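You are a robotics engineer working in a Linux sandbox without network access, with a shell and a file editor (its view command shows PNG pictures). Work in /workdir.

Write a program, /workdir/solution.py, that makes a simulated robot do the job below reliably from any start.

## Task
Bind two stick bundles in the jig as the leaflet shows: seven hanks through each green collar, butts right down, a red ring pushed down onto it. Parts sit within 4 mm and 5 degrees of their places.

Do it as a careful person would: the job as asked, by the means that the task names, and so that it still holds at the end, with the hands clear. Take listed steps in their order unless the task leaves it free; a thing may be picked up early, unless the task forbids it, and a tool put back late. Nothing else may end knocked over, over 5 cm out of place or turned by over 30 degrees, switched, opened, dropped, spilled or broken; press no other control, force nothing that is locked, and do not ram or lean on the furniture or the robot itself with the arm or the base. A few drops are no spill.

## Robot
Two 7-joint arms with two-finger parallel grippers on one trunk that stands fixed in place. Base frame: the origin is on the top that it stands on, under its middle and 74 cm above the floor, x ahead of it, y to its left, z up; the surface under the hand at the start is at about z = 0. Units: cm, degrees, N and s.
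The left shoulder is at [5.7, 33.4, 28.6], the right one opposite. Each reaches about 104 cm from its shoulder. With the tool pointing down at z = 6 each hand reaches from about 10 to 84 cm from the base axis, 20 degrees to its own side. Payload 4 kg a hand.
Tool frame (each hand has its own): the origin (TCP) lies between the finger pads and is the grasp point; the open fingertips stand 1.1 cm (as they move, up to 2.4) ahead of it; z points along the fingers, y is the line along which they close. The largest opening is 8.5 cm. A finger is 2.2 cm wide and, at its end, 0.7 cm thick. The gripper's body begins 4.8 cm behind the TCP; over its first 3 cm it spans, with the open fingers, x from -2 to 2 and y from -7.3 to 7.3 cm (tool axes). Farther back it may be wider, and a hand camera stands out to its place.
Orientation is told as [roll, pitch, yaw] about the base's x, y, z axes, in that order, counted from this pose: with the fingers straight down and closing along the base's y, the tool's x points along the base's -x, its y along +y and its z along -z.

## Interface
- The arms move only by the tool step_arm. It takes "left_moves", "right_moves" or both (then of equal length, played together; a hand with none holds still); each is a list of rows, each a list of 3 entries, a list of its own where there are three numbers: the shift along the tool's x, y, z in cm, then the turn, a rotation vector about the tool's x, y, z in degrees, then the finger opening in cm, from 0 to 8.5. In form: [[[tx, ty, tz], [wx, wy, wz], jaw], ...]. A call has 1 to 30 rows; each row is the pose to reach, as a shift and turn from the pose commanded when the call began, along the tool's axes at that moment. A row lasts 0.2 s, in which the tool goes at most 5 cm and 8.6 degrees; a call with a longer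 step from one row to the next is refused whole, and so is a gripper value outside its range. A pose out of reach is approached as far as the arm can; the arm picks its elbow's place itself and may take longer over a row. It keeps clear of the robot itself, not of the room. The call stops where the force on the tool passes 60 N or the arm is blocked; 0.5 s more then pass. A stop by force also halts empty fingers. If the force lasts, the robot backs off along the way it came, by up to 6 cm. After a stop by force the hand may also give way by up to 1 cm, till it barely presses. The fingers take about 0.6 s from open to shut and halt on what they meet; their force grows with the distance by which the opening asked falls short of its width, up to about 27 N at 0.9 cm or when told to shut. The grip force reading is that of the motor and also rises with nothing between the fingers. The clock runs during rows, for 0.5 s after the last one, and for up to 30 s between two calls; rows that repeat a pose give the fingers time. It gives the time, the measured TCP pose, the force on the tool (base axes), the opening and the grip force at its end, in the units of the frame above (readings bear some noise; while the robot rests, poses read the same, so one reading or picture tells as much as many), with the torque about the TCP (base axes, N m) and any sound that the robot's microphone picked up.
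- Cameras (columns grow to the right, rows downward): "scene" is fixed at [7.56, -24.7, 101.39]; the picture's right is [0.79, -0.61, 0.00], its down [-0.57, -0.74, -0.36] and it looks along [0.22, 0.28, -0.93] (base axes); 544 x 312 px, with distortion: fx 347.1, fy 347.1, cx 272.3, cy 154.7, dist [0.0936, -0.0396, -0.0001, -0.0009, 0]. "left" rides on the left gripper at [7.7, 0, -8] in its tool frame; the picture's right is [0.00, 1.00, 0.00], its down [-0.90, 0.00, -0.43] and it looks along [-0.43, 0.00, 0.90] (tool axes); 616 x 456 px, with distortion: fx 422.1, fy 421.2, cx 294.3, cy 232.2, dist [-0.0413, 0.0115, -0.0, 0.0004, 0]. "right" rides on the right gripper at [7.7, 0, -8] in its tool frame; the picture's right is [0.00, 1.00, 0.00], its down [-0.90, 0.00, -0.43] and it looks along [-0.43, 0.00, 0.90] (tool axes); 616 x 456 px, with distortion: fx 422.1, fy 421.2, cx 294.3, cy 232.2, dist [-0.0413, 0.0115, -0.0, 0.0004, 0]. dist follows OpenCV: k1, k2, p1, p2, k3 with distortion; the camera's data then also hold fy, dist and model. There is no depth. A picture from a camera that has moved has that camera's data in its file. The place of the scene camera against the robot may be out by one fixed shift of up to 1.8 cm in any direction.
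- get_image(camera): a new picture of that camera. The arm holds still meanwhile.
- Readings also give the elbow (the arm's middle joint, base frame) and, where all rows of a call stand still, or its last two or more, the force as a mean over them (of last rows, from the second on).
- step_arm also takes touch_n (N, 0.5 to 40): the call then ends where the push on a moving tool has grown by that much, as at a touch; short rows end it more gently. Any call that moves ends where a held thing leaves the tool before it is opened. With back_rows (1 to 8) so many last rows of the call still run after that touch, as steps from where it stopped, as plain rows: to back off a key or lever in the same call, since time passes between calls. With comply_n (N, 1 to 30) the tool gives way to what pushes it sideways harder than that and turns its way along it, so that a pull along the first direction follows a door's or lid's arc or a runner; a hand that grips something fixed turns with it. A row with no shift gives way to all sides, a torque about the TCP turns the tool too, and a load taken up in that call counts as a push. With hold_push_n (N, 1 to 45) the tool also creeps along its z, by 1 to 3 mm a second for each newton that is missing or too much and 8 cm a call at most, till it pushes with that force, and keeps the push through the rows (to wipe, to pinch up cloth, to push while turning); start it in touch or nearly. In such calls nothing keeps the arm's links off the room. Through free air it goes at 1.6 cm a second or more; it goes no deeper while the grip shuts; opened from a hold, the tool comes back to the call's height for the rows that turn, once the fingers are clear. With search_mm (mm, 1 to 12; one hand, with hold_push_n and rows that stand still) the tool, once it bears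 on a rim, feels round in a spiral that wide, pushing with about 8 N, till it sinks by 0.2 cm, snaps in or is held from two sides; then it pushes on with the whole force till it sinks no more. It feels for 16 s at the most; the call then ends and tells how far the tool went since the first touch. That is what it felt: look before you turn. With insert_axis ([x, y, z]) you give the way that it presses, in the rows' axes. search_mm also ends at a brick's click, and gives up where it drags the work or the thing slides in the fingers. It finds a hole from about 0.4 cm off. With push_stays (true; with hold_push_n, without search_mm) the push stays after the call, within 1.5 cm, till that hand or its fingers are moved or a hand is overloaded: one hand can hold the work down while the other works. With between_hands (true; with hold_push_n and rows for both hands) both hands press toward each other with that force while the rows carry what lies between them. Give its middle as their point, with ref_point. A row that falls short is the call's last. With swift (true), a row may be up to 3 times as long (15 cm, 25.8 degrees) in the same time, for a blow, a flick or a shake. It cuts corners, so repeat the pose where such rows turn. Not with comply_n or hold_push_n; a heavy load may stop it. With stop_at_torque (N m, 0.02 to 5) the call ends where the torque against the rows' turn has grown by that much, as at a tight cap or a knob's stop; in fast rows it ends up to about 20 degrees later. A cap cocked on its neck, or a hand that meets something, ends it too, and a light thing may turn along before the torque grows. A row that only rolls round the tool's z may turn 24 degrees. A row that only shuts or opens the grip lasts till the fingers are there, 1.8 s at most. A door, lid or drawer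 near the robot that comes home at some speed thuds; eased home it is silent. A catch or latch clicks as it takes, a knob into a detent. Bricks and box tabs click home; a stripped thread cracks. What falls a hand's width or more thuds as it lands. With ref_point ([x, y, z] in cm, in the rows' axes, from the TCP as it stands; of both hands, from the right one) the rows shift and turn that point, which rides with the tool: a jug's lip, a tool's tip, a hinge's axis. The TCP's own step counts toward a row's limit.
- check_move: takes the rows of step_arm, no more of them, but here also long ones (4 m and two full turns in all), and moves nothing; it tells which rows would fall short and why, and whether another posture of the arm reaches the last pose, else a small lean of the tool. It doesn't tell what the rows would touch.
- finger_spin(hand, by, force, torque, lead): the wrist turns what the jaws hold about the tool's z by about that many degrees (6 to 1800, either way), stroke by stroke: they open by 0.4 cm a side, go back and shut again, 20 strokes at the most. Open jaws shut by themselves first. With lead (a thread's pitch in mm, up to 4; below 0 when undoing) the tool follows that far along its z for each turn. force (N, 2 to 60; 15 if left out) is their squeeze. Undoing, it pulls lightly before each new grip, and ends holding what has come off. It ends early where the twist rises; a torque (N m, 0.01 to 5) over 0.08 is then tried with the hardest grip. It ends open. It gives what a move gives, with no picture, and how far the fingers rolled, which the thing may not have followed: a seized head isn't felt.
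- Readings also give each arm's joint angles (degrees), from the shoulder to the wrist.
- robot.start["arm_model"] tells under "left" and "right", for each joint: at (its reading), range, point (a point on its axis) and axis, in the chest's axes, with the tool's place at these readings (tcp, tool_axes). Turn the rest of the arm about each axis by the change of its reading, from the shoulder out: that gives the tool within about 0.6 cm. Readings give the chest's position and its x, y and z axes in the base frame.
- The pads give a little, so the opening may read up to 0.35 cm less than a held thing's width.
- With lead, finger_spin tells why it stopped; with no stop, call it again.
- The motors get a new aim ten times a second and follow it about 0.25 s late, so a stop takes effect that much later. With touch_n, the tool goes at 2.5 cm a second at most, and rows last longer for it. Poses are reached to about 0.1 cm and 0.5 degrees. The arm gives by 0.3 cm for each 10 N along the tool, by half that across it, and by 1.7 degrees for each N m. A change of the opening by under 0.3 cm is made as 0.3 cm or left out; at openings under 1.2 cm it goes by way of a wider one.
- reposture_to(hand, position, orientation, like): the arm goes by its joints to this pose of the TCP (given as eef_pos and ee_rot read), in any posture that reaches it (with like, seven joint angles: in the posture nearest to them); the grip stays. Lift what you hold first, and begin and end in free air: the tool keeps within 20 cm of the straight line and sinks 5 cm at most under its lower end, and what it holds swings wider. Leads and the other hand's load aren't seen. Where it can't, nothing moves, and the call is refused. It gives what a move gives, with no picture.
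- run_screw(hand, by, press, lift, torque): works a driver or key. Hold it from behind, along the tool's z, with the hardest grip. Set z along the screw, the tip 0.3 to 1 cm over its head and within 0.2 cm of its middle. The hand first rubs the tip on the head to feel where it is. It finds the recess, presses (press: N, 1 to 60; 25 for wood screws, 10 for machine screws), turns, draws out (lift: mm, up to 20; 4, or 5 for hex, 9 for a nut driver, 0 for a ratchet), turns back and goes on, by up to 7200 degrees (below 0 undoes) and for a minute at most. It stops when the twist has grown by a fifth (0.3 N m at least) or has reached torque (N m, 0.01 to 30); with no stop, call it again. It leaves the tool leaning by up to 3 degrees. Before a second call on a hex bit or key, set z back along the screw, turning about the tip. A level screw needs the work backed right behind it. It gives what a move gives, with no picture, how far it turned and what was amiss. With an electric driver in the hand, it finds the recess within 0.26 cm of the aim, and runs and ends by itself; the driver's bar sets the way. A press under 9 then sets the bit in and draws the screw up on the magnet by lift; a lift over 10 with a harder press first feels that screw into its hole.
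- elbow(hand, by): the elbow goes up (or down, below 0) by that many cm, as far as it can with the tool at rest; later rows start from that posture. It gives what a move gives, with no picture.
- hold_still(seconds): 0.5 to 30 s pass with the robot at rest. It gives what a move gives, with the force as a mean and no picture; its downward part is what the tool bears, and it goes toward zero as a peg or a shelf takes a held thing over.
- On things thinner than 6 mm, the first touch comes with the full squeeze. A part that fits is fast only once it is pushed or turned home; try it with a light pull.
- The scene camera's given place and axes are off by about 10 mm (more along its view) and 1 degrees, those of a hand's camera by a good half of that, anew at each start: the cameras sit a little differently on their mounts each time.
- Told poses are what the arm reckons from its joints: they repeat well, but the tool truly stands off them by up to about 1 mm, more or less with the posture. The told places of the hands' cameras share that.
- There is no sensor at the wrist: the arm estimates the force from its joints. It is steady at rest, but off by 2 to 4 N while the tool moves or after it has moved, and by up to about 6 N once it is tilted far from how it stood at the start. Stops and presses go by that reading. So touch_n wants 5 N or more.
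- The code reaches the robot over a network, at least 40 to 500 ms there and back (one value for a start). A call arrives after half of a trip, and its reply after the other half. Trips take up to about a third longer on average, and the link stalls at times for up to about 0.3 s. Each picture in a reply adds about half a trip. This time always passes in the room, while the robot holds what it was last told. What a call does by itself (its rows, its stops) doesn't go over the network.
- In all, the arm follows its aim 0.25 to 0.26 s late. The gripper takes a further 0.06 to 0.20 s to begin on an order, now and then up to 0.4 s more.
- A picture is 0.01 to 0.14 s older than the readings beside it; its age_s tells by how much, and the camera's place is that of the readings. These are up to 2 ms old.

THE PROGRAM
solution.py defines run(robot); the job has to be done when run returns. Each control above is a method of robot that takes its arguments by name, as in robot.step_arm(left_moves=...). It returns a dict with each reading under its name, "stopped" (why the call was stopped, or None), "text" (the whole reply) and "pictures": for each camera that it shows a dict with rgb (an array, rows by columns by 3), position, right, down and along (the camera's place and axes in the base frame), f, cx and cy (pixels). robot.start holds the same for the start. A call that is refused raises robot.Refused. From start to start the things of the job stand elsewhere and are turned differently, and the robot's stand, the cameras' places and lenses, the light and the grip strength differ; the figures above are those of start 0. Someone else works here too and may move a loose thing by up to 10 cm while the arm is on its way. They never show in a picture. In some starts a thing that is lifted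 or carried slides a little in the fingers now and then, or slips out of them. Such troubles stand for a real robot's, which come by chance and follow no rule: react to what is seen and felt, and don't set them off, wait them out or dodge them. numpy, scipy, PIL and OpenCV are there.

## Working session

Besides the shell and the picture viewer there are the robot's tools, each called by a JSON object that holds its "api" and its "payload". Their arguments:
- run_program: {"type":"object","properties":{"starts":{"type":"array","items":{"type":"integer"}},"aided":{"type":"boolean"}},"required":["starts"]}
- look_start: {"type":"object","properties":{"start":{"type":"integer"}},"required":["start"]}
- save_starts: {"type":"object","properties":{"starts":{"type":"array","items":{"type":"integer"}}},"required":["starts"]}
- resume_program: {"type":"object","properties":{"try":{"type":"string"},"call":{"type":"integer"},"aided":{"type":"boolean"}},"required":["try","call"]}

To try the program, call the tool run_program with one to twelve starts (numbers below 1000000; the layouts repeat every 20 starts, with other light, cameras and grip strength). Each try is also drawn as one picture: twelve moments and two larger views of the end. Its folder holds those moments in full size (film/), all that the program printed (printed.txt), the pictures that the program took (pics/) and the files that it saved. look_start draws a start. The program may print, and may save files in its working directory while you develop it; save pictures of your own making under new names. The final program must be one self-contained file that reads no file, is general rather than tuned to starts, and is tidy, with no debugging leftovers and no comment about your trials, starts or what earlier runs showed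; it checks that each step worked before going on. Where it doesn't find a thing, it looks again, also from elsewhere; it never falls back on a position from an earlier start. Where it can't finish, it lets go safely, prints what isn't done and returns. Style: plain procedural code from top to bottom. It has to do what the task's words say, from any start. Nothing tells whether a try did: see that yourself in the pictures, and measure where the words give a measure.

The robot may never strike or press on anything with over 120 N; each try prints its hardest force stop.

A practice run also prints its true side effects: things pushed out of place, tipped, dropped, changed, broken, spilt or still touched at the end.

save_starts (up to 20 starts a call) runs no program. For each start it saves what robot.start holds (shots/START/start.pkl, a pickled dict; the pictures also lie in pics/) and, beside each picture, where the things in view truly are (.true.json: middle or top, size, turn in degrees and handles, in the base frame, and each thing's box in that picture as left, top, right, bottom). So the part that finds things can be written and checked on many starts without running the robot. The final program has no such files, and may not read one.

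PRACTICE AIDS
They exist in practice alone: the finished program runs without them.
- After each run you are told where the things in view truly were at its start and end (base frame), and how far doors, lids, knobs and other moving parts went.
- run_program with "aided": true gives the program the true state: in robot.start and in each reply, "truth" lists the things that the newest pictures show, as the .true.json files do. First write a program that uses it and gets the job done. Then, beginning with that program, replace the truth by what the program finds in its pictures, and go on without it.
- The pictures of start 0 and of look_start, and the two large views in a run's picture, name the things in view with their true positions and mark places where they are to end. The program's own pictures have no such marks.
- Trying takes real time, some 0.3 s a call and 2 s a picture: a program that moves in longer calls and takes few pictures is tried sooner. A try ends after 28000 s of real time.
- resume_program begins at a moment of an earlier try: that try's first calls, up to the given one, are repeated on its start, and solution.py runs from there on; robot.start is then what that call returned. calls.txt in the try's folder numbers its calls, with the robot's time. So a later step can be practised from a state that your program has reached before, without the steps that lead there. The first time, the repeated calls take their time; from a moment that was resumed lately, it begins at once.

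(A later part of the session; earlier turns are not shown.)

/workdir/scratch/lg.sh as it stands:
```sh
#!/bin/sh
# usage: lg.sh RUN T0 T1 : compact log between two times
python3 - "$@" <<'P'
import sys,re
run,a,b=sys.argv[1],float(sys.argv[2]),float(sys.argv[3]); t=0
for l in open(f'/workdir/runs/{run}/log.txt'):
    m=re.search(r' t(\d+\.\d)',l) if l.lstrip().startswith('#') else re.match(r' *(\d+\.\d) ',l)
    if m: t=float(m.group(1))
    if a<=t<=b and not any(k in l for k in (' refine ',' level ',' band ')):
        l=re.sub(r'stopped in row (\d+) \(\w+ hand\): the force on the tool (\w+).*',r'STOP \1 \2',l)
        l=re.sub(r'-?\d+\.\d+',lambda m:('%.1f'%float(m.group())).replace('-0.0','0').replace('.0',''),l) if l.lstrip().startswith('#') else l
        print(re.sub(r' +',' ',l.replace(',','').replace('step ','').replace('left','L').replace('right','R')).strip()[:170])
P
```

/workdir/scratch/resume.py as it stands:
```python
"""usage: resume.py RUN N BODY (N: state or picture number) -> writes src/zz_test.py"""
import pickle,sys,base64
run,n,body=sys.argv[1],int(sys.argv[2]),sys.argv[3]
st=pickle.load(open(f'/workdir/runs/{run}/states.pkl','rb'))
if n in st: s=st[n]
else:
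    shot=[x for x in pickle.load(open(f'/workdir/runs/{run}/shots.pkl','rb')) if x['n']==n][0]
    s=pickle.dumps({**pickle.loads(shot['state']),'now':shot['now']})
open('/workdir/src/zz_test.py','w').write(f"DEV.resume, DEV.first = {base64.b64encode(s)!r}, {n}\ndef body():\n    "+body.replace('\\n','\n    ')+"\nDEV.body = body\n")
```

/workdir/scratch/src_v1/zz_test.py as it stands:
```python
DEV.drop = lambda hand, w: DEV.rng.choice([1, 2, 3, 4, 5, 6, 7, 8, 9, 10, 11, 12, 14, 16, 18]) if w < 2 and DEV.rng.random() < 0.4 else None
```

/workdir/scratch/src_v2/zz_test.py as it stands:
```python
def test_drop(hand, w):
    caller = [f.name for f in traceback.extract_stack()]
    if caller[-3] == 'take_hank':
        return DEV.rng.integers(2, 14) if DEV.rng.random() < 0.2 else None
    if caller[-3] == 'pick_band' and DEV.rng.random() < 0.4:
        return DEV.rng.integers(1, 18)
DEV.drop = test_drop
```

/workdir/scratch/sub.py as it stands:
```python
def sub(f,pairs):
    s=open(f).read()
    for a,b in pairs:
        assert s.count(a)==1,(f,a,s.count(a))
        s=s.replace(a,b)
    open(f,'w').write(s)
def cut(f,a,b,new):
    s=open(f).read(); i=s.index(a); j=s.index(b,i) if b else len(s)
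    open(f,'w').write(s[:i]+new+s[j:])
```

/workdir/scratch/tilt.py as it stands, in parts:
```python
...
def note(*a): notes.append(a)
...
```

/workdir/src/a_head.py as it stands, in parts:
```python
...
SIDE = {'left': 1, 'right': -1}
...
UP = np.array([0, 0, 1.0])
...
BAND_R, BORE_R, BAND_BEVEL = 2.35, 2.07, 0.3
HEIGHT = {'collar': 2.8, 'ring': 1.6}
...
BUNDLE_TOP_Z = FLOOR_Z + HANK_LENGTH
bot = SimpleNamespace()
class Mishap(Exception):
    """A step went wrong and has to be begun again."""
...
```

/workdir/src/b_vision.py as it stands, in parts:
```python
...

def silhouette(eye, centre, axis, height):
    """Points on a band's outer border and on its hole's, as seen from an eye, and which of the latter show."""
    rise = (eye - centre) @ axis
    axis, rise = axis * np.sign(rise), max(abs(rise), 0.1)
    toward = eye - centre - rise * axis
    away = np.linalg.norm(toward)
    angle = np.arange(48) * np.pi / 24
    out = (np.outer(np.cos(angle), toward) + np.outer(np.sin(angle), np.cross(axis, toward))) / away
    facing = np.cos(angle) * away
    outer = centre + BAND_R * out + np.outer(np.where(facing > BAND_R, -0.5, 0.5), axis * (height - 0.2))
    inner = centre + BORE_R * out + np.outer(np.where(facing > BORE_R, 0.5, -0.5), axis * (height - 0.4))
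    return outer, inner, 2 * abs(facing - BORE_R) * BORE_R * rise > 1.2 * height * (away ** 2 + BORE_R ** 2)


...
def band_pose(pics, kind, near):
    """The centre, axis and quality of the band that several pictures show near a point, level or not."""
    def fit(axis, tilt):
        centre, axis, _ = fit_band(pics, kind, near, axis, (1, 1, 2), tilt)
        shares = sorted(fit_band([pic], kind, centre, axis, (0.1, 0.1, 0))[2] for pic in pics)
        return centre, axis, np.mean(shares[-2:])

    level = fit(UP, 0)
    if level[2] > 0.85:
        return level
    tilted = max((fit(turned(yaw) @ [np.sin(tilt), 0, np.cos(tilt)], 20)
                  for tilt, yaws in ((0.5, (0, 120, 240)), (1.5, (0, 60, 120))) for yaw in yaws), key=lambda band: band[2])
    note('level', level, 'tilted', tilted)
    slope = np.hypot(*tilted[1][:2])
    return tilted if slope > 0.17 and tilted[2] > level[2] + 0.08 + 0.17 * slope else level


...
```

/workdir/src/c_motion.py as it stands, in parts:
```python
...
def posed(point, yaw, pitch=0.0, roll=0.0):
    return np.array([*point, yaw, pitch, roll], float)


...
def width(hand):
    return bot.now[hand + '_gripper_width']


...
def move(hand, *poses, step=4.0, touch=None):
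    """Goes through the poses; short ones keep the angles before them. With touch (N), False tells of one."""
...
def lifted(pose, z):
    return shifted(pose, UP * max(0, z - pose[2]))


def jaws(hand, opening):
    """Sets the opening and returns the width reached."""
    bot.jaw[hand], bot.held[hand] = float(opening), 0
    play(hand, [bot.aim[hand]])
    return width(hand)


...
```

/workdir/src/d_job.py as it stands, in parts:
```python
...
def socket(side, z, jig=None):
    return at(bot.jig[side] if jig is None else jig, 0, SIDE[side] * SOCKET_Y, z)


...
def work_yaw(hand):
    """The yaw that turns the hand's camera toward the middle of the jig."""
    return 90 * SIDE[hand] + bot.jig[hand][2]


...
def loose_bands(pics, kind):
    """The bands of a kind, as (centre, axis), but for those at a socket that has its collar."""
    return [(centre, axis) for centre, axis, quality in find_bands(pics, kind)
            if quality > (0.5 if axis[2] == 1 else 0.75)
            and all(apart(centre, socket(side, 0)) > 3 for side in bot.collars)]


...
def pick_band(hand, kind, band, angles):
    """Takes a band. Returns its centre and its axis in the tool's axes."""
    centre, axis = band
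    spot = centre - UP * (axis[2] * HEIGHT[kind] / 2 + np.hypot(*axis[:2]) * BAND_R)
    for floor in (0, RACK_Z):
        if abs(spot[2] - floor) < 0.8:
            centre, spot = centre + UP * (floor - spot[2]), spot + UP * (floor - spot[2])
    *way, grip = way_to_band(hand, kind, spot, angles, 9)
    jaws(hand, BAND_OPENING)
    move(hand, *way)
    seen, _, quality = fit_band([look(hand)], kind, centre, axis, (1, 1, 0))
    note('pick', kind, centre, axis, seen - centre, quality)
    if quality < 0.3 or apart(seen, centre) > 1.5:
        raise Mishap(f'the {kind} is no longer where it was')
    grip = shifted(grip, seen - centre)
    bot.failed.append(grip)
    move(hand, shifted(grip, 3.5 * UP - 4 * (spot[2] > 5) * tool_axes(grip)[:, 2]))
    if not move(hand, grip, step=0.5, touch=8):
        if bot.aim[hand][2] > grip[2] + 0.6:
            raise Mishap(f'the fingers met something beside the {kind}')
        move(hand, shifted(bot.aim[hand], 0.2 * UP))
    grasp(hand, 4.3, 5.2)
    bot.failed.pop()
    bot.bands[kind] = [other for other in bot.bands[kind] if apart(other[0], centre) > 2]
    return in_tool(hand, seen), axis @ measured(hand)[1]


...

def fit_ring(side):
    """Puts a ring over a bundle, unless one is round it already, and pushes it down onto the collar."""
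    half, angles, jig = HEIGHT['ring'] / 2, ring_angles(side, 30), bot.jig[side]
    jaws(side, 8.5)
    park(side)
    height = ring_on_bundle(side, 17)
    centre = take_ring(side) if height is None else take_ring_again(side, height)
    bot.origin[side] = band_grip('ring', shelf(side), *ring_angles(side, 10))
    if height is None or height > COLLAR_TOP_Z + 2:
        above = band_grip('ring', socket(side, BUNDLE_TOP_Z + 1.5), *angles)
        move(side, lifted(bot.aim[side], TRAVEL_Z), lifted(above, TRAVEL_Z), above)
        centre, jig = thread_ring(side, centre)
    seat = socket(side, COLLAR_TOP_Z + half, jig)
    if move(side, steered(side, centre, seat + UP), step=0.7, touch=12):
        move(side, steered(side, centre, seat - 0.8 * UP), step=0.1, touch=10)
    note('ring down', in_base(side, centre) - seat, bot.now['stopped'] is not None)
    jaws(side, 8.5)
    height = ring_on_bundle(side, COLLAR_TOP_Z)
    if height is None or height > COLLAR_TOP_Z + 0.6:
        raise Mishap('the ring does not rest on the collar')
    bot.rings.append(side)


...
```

```bash
cd /workdir; python3 - <<'P'
exec(open('scratch/sub.py').read())
sub('src/b_vision.py',[("""    slope = np.hypot(*tilted[1][:2])
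    return tilted if slope > 0.17 and tilted[2] > level[2] + 0.08 + 0.17 * slope else level
""","""    slope, sunk = np.hypot(*tilted[1][:2]), max(0, -foot(kind, *tilted[:2])[2])
    return tilted if slope > 0.17 and tilted[2] > level[2] + 0.08 + 0.17 * slope + 0.25 * sunk else level
"""),
("""def silhouette(""",'''def foot(kind, centre, axis):
    """The point under a band's centre that is level with its lowest edge."""
    return centre - UP * (axis[2] * HEIGHT[kind] / 2 + np.hypot(*axis[:2]) * BAND_R)


def silhouette(''')])
sub('src/d_job.py',[("spot = centre - UP * (axis[2] * HEIGHT[kind] / 2 + np.hypot(*axis[:2]) * BAND_R)","spot = foot(kind, centre, axis)"),
("quality > (0.5 if axis[2] == 1 else 0.75)","quality > (0.45 if axis[2] == 1 else 0.75)"),
("""def fit_ring(side):""",'''def straighten(side):
    """Gathers a bundle's tips over the middle of its socket from two sides, so that no hank is left leaning."""
    top = socket(side, BUNDLE_TOP_Z + 0.5)
    jaws(side, 7.5)
    for turn, across in ((90, 3.85), (0, 3.5)):
        pose = posed(top, work_yaw(side) + turn * SIDE[side])
        move(side, lifted(bot.aim[side], 32), lifted(pose, 32))
        if not move(side, pose, step=0.6, touch=10):
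            raise Mishap('the fingers met the tips of the bundle')
        jaws(side, across)
        note('straighten', width(side), bot.now[side + '_force'], bot.now[side + '_finger_force'])
        jaws(side, 7.5)


def fit_ring(side):''')])
P
grep "pic" runs/029_start143/log.txt | tail -1; grep "pic" runs/029_start147/log.txt | tail -1;  grep "pic" runs/024_start138/log.txt | tail -1; N=$(grep " pic" runs/029_start143/log.txt | tail -1 | tr -dc 0-9); python3 scratch/resume.py 029_start143 $N "park('right')\nstraighten('right')\npark('right')"; ./build.sh
```

```text
       #409 pic right
       #406 pic right
       #409 pic right
```

{"api": "resume_program", "payload": {"try": "029_start143", "call": 409}}

```text
start 143: the program ran to its end; ended at 962 s after 13 calls; force stops 0; side effects: none; picture: runs/030_start143/film.png
truly, at the start (base frame, cm): palm stick hank middle [42.6, 34.5, 13.3], turned -90.0 degrees; palm stick hank middle [42.6, 29.5, 13.3], turned -90.0 degrees; palm stick hank middle [42.6, 24.5, 13.3], turned -90.0 degrees; palm stick hank middle [42.6, 19.5, 13.3], turned -90.0 degrees; palm stick hank middle [37.6, 32.0, 13.3], turned -90.0 degrees; palm stick hank middle [37.6, 27.0, 13.3], turned -90.0 degrees; palm stick hank middle [37.6, 22.0, 13.3], turned -90.0 degrees; green raffia collar middle [21.2, -0.3, 1.4], turned -89.0 degrees; red raffia ring middle [12.2, 15.9, 0.8], turned 55.0 degrees; palm stick hank middle [42.6, -17.5, 13.3], turned -90.0 degrees; palm stick hank middle [42.6, -22.5, 13.3], turned -90.0 degrees; palm stick hank middle [42.6, -27.5, 13.3], turned -90.0 degrees; palm stick hank middle [42.6, -32.5, 13.3], turned -90.0 degrees; palm stick hank middle [37.6, -20.0, 13.3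], turned -90.0 degrees; palm stick hank middle [37.6, -25.0, 13.3], turned -90.0 degrees; palm stick hank middle [37.6, -30.0, 13.3], turned -90.0 degrees
truly, at the end (base frame, cm): palm stick hank middle [33.3, 8.7, 13.7], turned -90.0 degrees; palm stick hank middle [34.5, 9.4, 13.7], turned -90.0 degrees; palm stick hank middle [35.6, 8.7, 13.7], turned -90.0 degrees; palm stick hank middle [34.5, 8.0, 13.7], turned -90.0 degrees; palm stick hank middle [33.4, 7.4, 13.7], turned -90.0 degrees; palm stick hank middle [34.5, 6.8, 13.7], turned -90.0 degrees; palm stick hank middle [35.6, 7.3, 13.7], turned -90.0 degrees; green raffia collar middle [34.4, 7.9, 4.8], turned -85.0 degrees; red raffia ring middle [34.4, 8.0, 7.0], turned -151.0 degrees; palm stick hank middle [34.5, -7.4, 13.7], turned -90.0 degrees; palm stick hank middle [33.4, -6.7, 13.7], turned -90.0 degrees; palm stick hank middle [35.7, -5.4, 13.7], turned -90.0 degrees; palm stick hank middle [34.5, -4.6, 13.7], turned -90.0 degrees; palm stick hank middle [33.2, -5.3, 13.7], turned -90.0 degrees; red raffia ring middle [34.4, -6.0, 7.0], turned 88.0 degrees; broom bundle middle [36.4, 59.0, 1.2], turned -90.0 degrees
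```

```bash
cd /workdir; sh scratch/lg.sh 030_start143 0 2000 | cut -c1-100 | grep -v repo | head -14
```

```text
#410 R t930.3 [40.4 -16.2 36.9] [0.1 61.9 -59.8] F[-0.4 -2.3 0.8] w8.5 q[-18 30 -15 87 -42 102 128] 
#412 R t935.3 [38 -42 44] [0 0 -90.1] F[-0.2 -0.5 -1] w7.5 q[-18 3 -2 79 0 98 106] e[ 8 -34 71]
#413 R t939.3 [34.6 -6.1 32] [0 0.2 -179.8] F[-0.6 0.5 -0.7] w7.5 q[ 43 12 -1 91 0 77 -43] e[ 13 -28
#414 R t942.4 [34.6 -6.1 26.7] [-0.2 0.1 -179.8] F[-0.9 -0.8 0] w7.5 q[ 42 14 -1 98 0 68 -43] e[ 14 
#415 R t943.9 [34.6 -6.1 26.7] [-0.2 0.1 -179.9] F[-0.9 -0.8 0.1] w3.8 q[ 42 14 -1 98 0 68 -43] e[ 1
943.9 straighten 3.84 [-0.9 -0.8 0.1] 0.1
#416 R t945.5 [34.6 -6.1 26.7] [-0.2 0.1 -179.8] F[-0.9 -0.8 0] w7.5 q[ 42 14 -1 98 0 68 -43] e[ 14 
#417 R t949.3 [34.6 -6.1 32] [0.3 0 -90] F[-1.2 -0.5 -0.2] w7.5 q[ 32 12 -14 90 3 77 44] e[ 14 -29 7
#418 R t952.4 [34.6 -6.1 26.7] [0.2 -0.1 -90.2] F[-0.4 -0.9 -0.3] w7.5 q[ 32 15 -14 98 4 68 43] e[ 1
#419 R t954 [34.6 -6.1 26.7] [0.2 0 -89.7] F[-0.4 -1 -0.3] w3.5 q[ 32 15 -14 98 4 68 43] e[ 15 -28 6
954.0 straighten 3.53 [-0.4 -1.0 -0.3] 0.1
#420 R t955.6 [34.6 -6.1 26.7] [0.2 0 -89.7] F[-0.4 -1 -0.2] w7.5 q[ 32 15 -14 98 4 68 43] e[ 15 -28
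#421 R t957.3 [34.5 -6.1 37] [0.1 0.1 -89.8] F[-0.3 -0.5 -0.9] w7.5 q[ 32 11 -14 82 3 86 44] e[ 13 -
```

```bash
cd /workdir; ls; ls src; cat build.sh; wc -l src/*; cat src/zz_test.py
```

```text
build.sh
pics
runs
scratch
shots
solution.py
src
start0
a_head.py
b_vision.py
ba_stray.py
c_motion.py
d_job.py
z_dev.py
zz_test.py
#!/bin/sh
cd /workdir; cat src/[a-z]*_*.py > solution.py; python3 -c "import solution"
   49 src/a_head.py
  363 src/b_vision.py
  122 src/ba_stray.py
  279 src/c_motion.py
  686 src/d_job.py
   62 src/z_dev.py
    6 src/zz_test.py
 1567 total
DEV.resume, DEV.first = b'gASVqwkAAAAAAAB9lCiMB3dvcmtpbmeUjAVyaWdodJSMB2NvbGxhcnOUXZQoaAKMBGxlZnSUZYwFcmluZ3OUXZRoBWGMA2FpbZR9lChoBYwWbnVtcHkuX2NvcmUubXVsdGlhcnJheZSMDF9yZWNvbnN0cnVjdJSTlIwFbnVtcHmUjAduZGFycmF5lJOUSwCFlEMBYpSHlFKUKEsBSwaFlGgNjAVkdHlwZZSTlIwCZjiUiYiHlFKUKEsDjAE8lE5OTkr/////Sv////9LAHSUYolDMAAAAAAAAENAAAAAAAAARUAAAAAAAABGQAAAAAAAgFZAAAAAAAAAAAAAAAAAAAAAAJR0lGJoAmgMaA9LAIWUaBGHlFKUKEsBSwaFlGgZiUMwdgpNXRo5REC+OcyBuTAwwCZOPAJJeyxAIiFbGef3TcAAAAAAAABPQAAAAAAAAAAAlHSUYnWMBHNlbnSUfZQoaAVoDGgPSwCFlGgRh5RSlChLAUsDhZRoGYlDGAAAAAAAAENAAAAAAAAARUAAAAAAAABGQJR0lGJoDGgPSwCFlGgRh5RSlChLAUsDSwOGlGgZiUNIAAAAAAAAsLwAAAAAAADwvwAAAAAAAACAAAAAAAAA8L8AAAAAAACwPAAAAAAAAACAAAAAAAAAAIAAAAAAAAAAAAAAAAAAAPC/lHSUYoaUaAJoDGgPSwCFlGgRh5RSlChLAUsDhZRoGYlDGHYKTV0aOURAvjnMgbkwMMAmTjwCSXssQJR0lGJoDGgPSwCFlGgRh5RSlChLAUsDSwOGlGgZiUNIaFPl3YYazr9SyhUT9LHrP8a01jnvTty/CD0hIhAB2j+ApeqZ1AfgP+KPXasOdOg/BydtTxtB7D8AAAAAAAAAAHxQJHTSC96/lHSUYoaUdYwGb3JpZ2lulH2UKGgCaAxoD0sAhZRoEYeUUpQoSwFLBoWUaBmJQzD0cwGZEt9DQG1rHv1sqzPAIpOQYOegGUCRkK2M8/tTwAAAAAAAAE9AAAAAAAAAAACUdJRiaAVoDGgPSwCFlGgRh5RSlChLAUsGhZRoGYlDMJvvIubY5kNApIep0i2MNUAik5Bg56AZQDybsyGpCFRAAAAAAAAAT0AAAAAAAAAAAJR0lGJ1jAVtb3VudJR9lChoBWgMaA9LAIWUaBGHlFKUKEsBSwaFlGgZiUMwxvGY/2jjwT9QgkfvZiORv6OIo21kEsg/Hkx0Jzg70z/YmB7IJSDTP52RfFapyum/lHSUYmgCaAxoD0sAhZRoEYeUUpQoSwFLBoWUaBmJQzAGpDUfqeLfP5TdgOEZvca/sPk754zh4j9mPUL35Ta/v7VuZLONw4S/Oz7x9wmhjD+UdJRidYwDamlnlH2UKGgFaAxoD0sAhZRoEYeUUpQoSwFLA4WUaBmJQxj6GYqqnktBQH27l34GEu0/Xnc2Z0NSwT+UdJRiaAJoDGgPSwCFlGgRh5RSlChLAUsDhZRoGYlDGGxQrQrGTEFACGmxdoix7D8MvL1JzTGwP5R0lGJ1jARyYWNrlH2UKGgFaAxoD0sAhZRoEYeUUpQoSwFLA4WUaBmJQxh++1y+pc1DQIVIiXDxADtAXnc2Z0NSwT+UdJRiaAJoDGgPSwCFlGgRh5RSlChLAUsDhZRoGYlDGE5bWSNLyENARYcVLVsgOcAMvL1JzTGwP5R0lGJ1jANqYXeUfZQoaAVHQCEAAAAAAABoAkdAIQAAAAAAAHWMBGhlbGSUfZQoaAVLAGgCSwB1jAZmYWlsZWSUXZSMBnNoYWtlbpSJjAVob2xlc5R9l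ChoBV2UaAJdlHWMBWNlbGxzlH2UKGgFXZQoTkseTUoBS1pNDgFLlkvSZWgCXZQoTkseTUoBS1pNDgFLlkvSZXWMBnN0cmF5c5R9lChoBV2UaAJdlHWMBWJhbmRzlH2UKIwGY29sbGFylF2UjARyaW5nlF2UdYwDbm93lH2UKIwHc3RvcHBlZJROjAVjbG9ja5RHQIz6ZmZmZmaMDGxlZnRfZWVmX3Bvc5RdlChHQEMBR64UeuFHQEUFHrhR64VHQEYBR64UeuFljAtsZWZ0X2VlX3JvdJRdlChHAAAAAAAAAABHv8mZmZmZmZpHQFZ5mZmZmZpljApsZWZ0X2ZvcmNllF2UKEc/8ZmZmZmZmkcAAAAAAAAAAEcAAAAAAAAAAGWMC2xlZnRfdG9ycXVllF2UKEe/nrhR64UeuEc/uZmZmZmZmke/hHrhR64Ue2WMEmxlZnRfZ3JpcHBlcl93aWR0aJRHQCEPXCj1wo+MEWxlZnRfZmluZ2VyX2ZvcmNllEcAAAAAAAAAAIwRbGVmdF9qb2ludCBhbmdsZXOUXZQoR8A0TMzMzMzNR0AIAAAAAAAAR8ATMzMzMzMzR0BTxmZmZmZmRz/ZmZmZmZmaR0BYeZmZmZmaR0BabMzMzMzNZYwKbGVmdF9lbGJvd5RdlChHQB89cKPXCj1HQEElHrhR64VHQFGlHrhR64VljA1yaWdodF9lZWZfcG9zlF2UKEdARDmZmZmZmkfAMD1wo9cKPUdALB64UeuFH2WMDHJpZ2h0X2VlX3JvdJRdlChHP7mZmZmZmZpHQE8AAAAAAABHwE3mZmZmZmZljAtyaWdodF9mb3JjZZRdlChHv7mZmZmZmZpHwADMzMzMzM1Hv9mZmZmZmZpljAxyaWdodF90b3JxdWWUXZQoRz/DMzMzMzMzRz+5mZmZmZmaR7/Sj1wo9cKPZYwTcmlnaHRfZ3JpcHBlcl93aWR0aJRHQCEPXCj1wo+MEnJpZ2h0X2Zpbmdlcl9mb3JjZZRHAAAAAAAAAACMEnJpZ2h0X2pvaW50IGFuZ2xlc5RdlChHwC+ZmZmZmZpHQEmZmZmZmZpHwCeZmZmZmZpHQFiTMzMzMzNHwENAAAAAAABHQFOAAAAAAABHQGLAAAAAAABljAtyaWdodF9lbGJvd5RdlChHQEKnrhR64UhHwEUzMzMzMzNHQEuOFHrhR65ljC9yaWdodCBqb2ludHMgYWxsb3cgYSB0dXJuIGFib3V0IHRoZSB0b29sJ3MgeiBvZpRdlChHQHXgAAAAAABHwGBAAAAAAABljA5jaGVzdCBwb3NpdGlvbpRdlChHv4R64UeuFHtHAAAAAAAAAABHQDyXCj1wo9dljApjaGVzdCBheGVzlF2UKF2UKEc/8AAAAAAAAEcAAAAAAAAAAEcAAAAAAAAAAGVdlChHAAAAAAAAAABHP/AAAAAAAABHAAAAAAAAAABlXZQoRwAAAAAAAAAARwAAAAAAAAAARz/wAAAAAAAAZWV1dS4=', 409
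def body():
    park('right')
    straighten('right')
    park('right')
DEV.body = body
```

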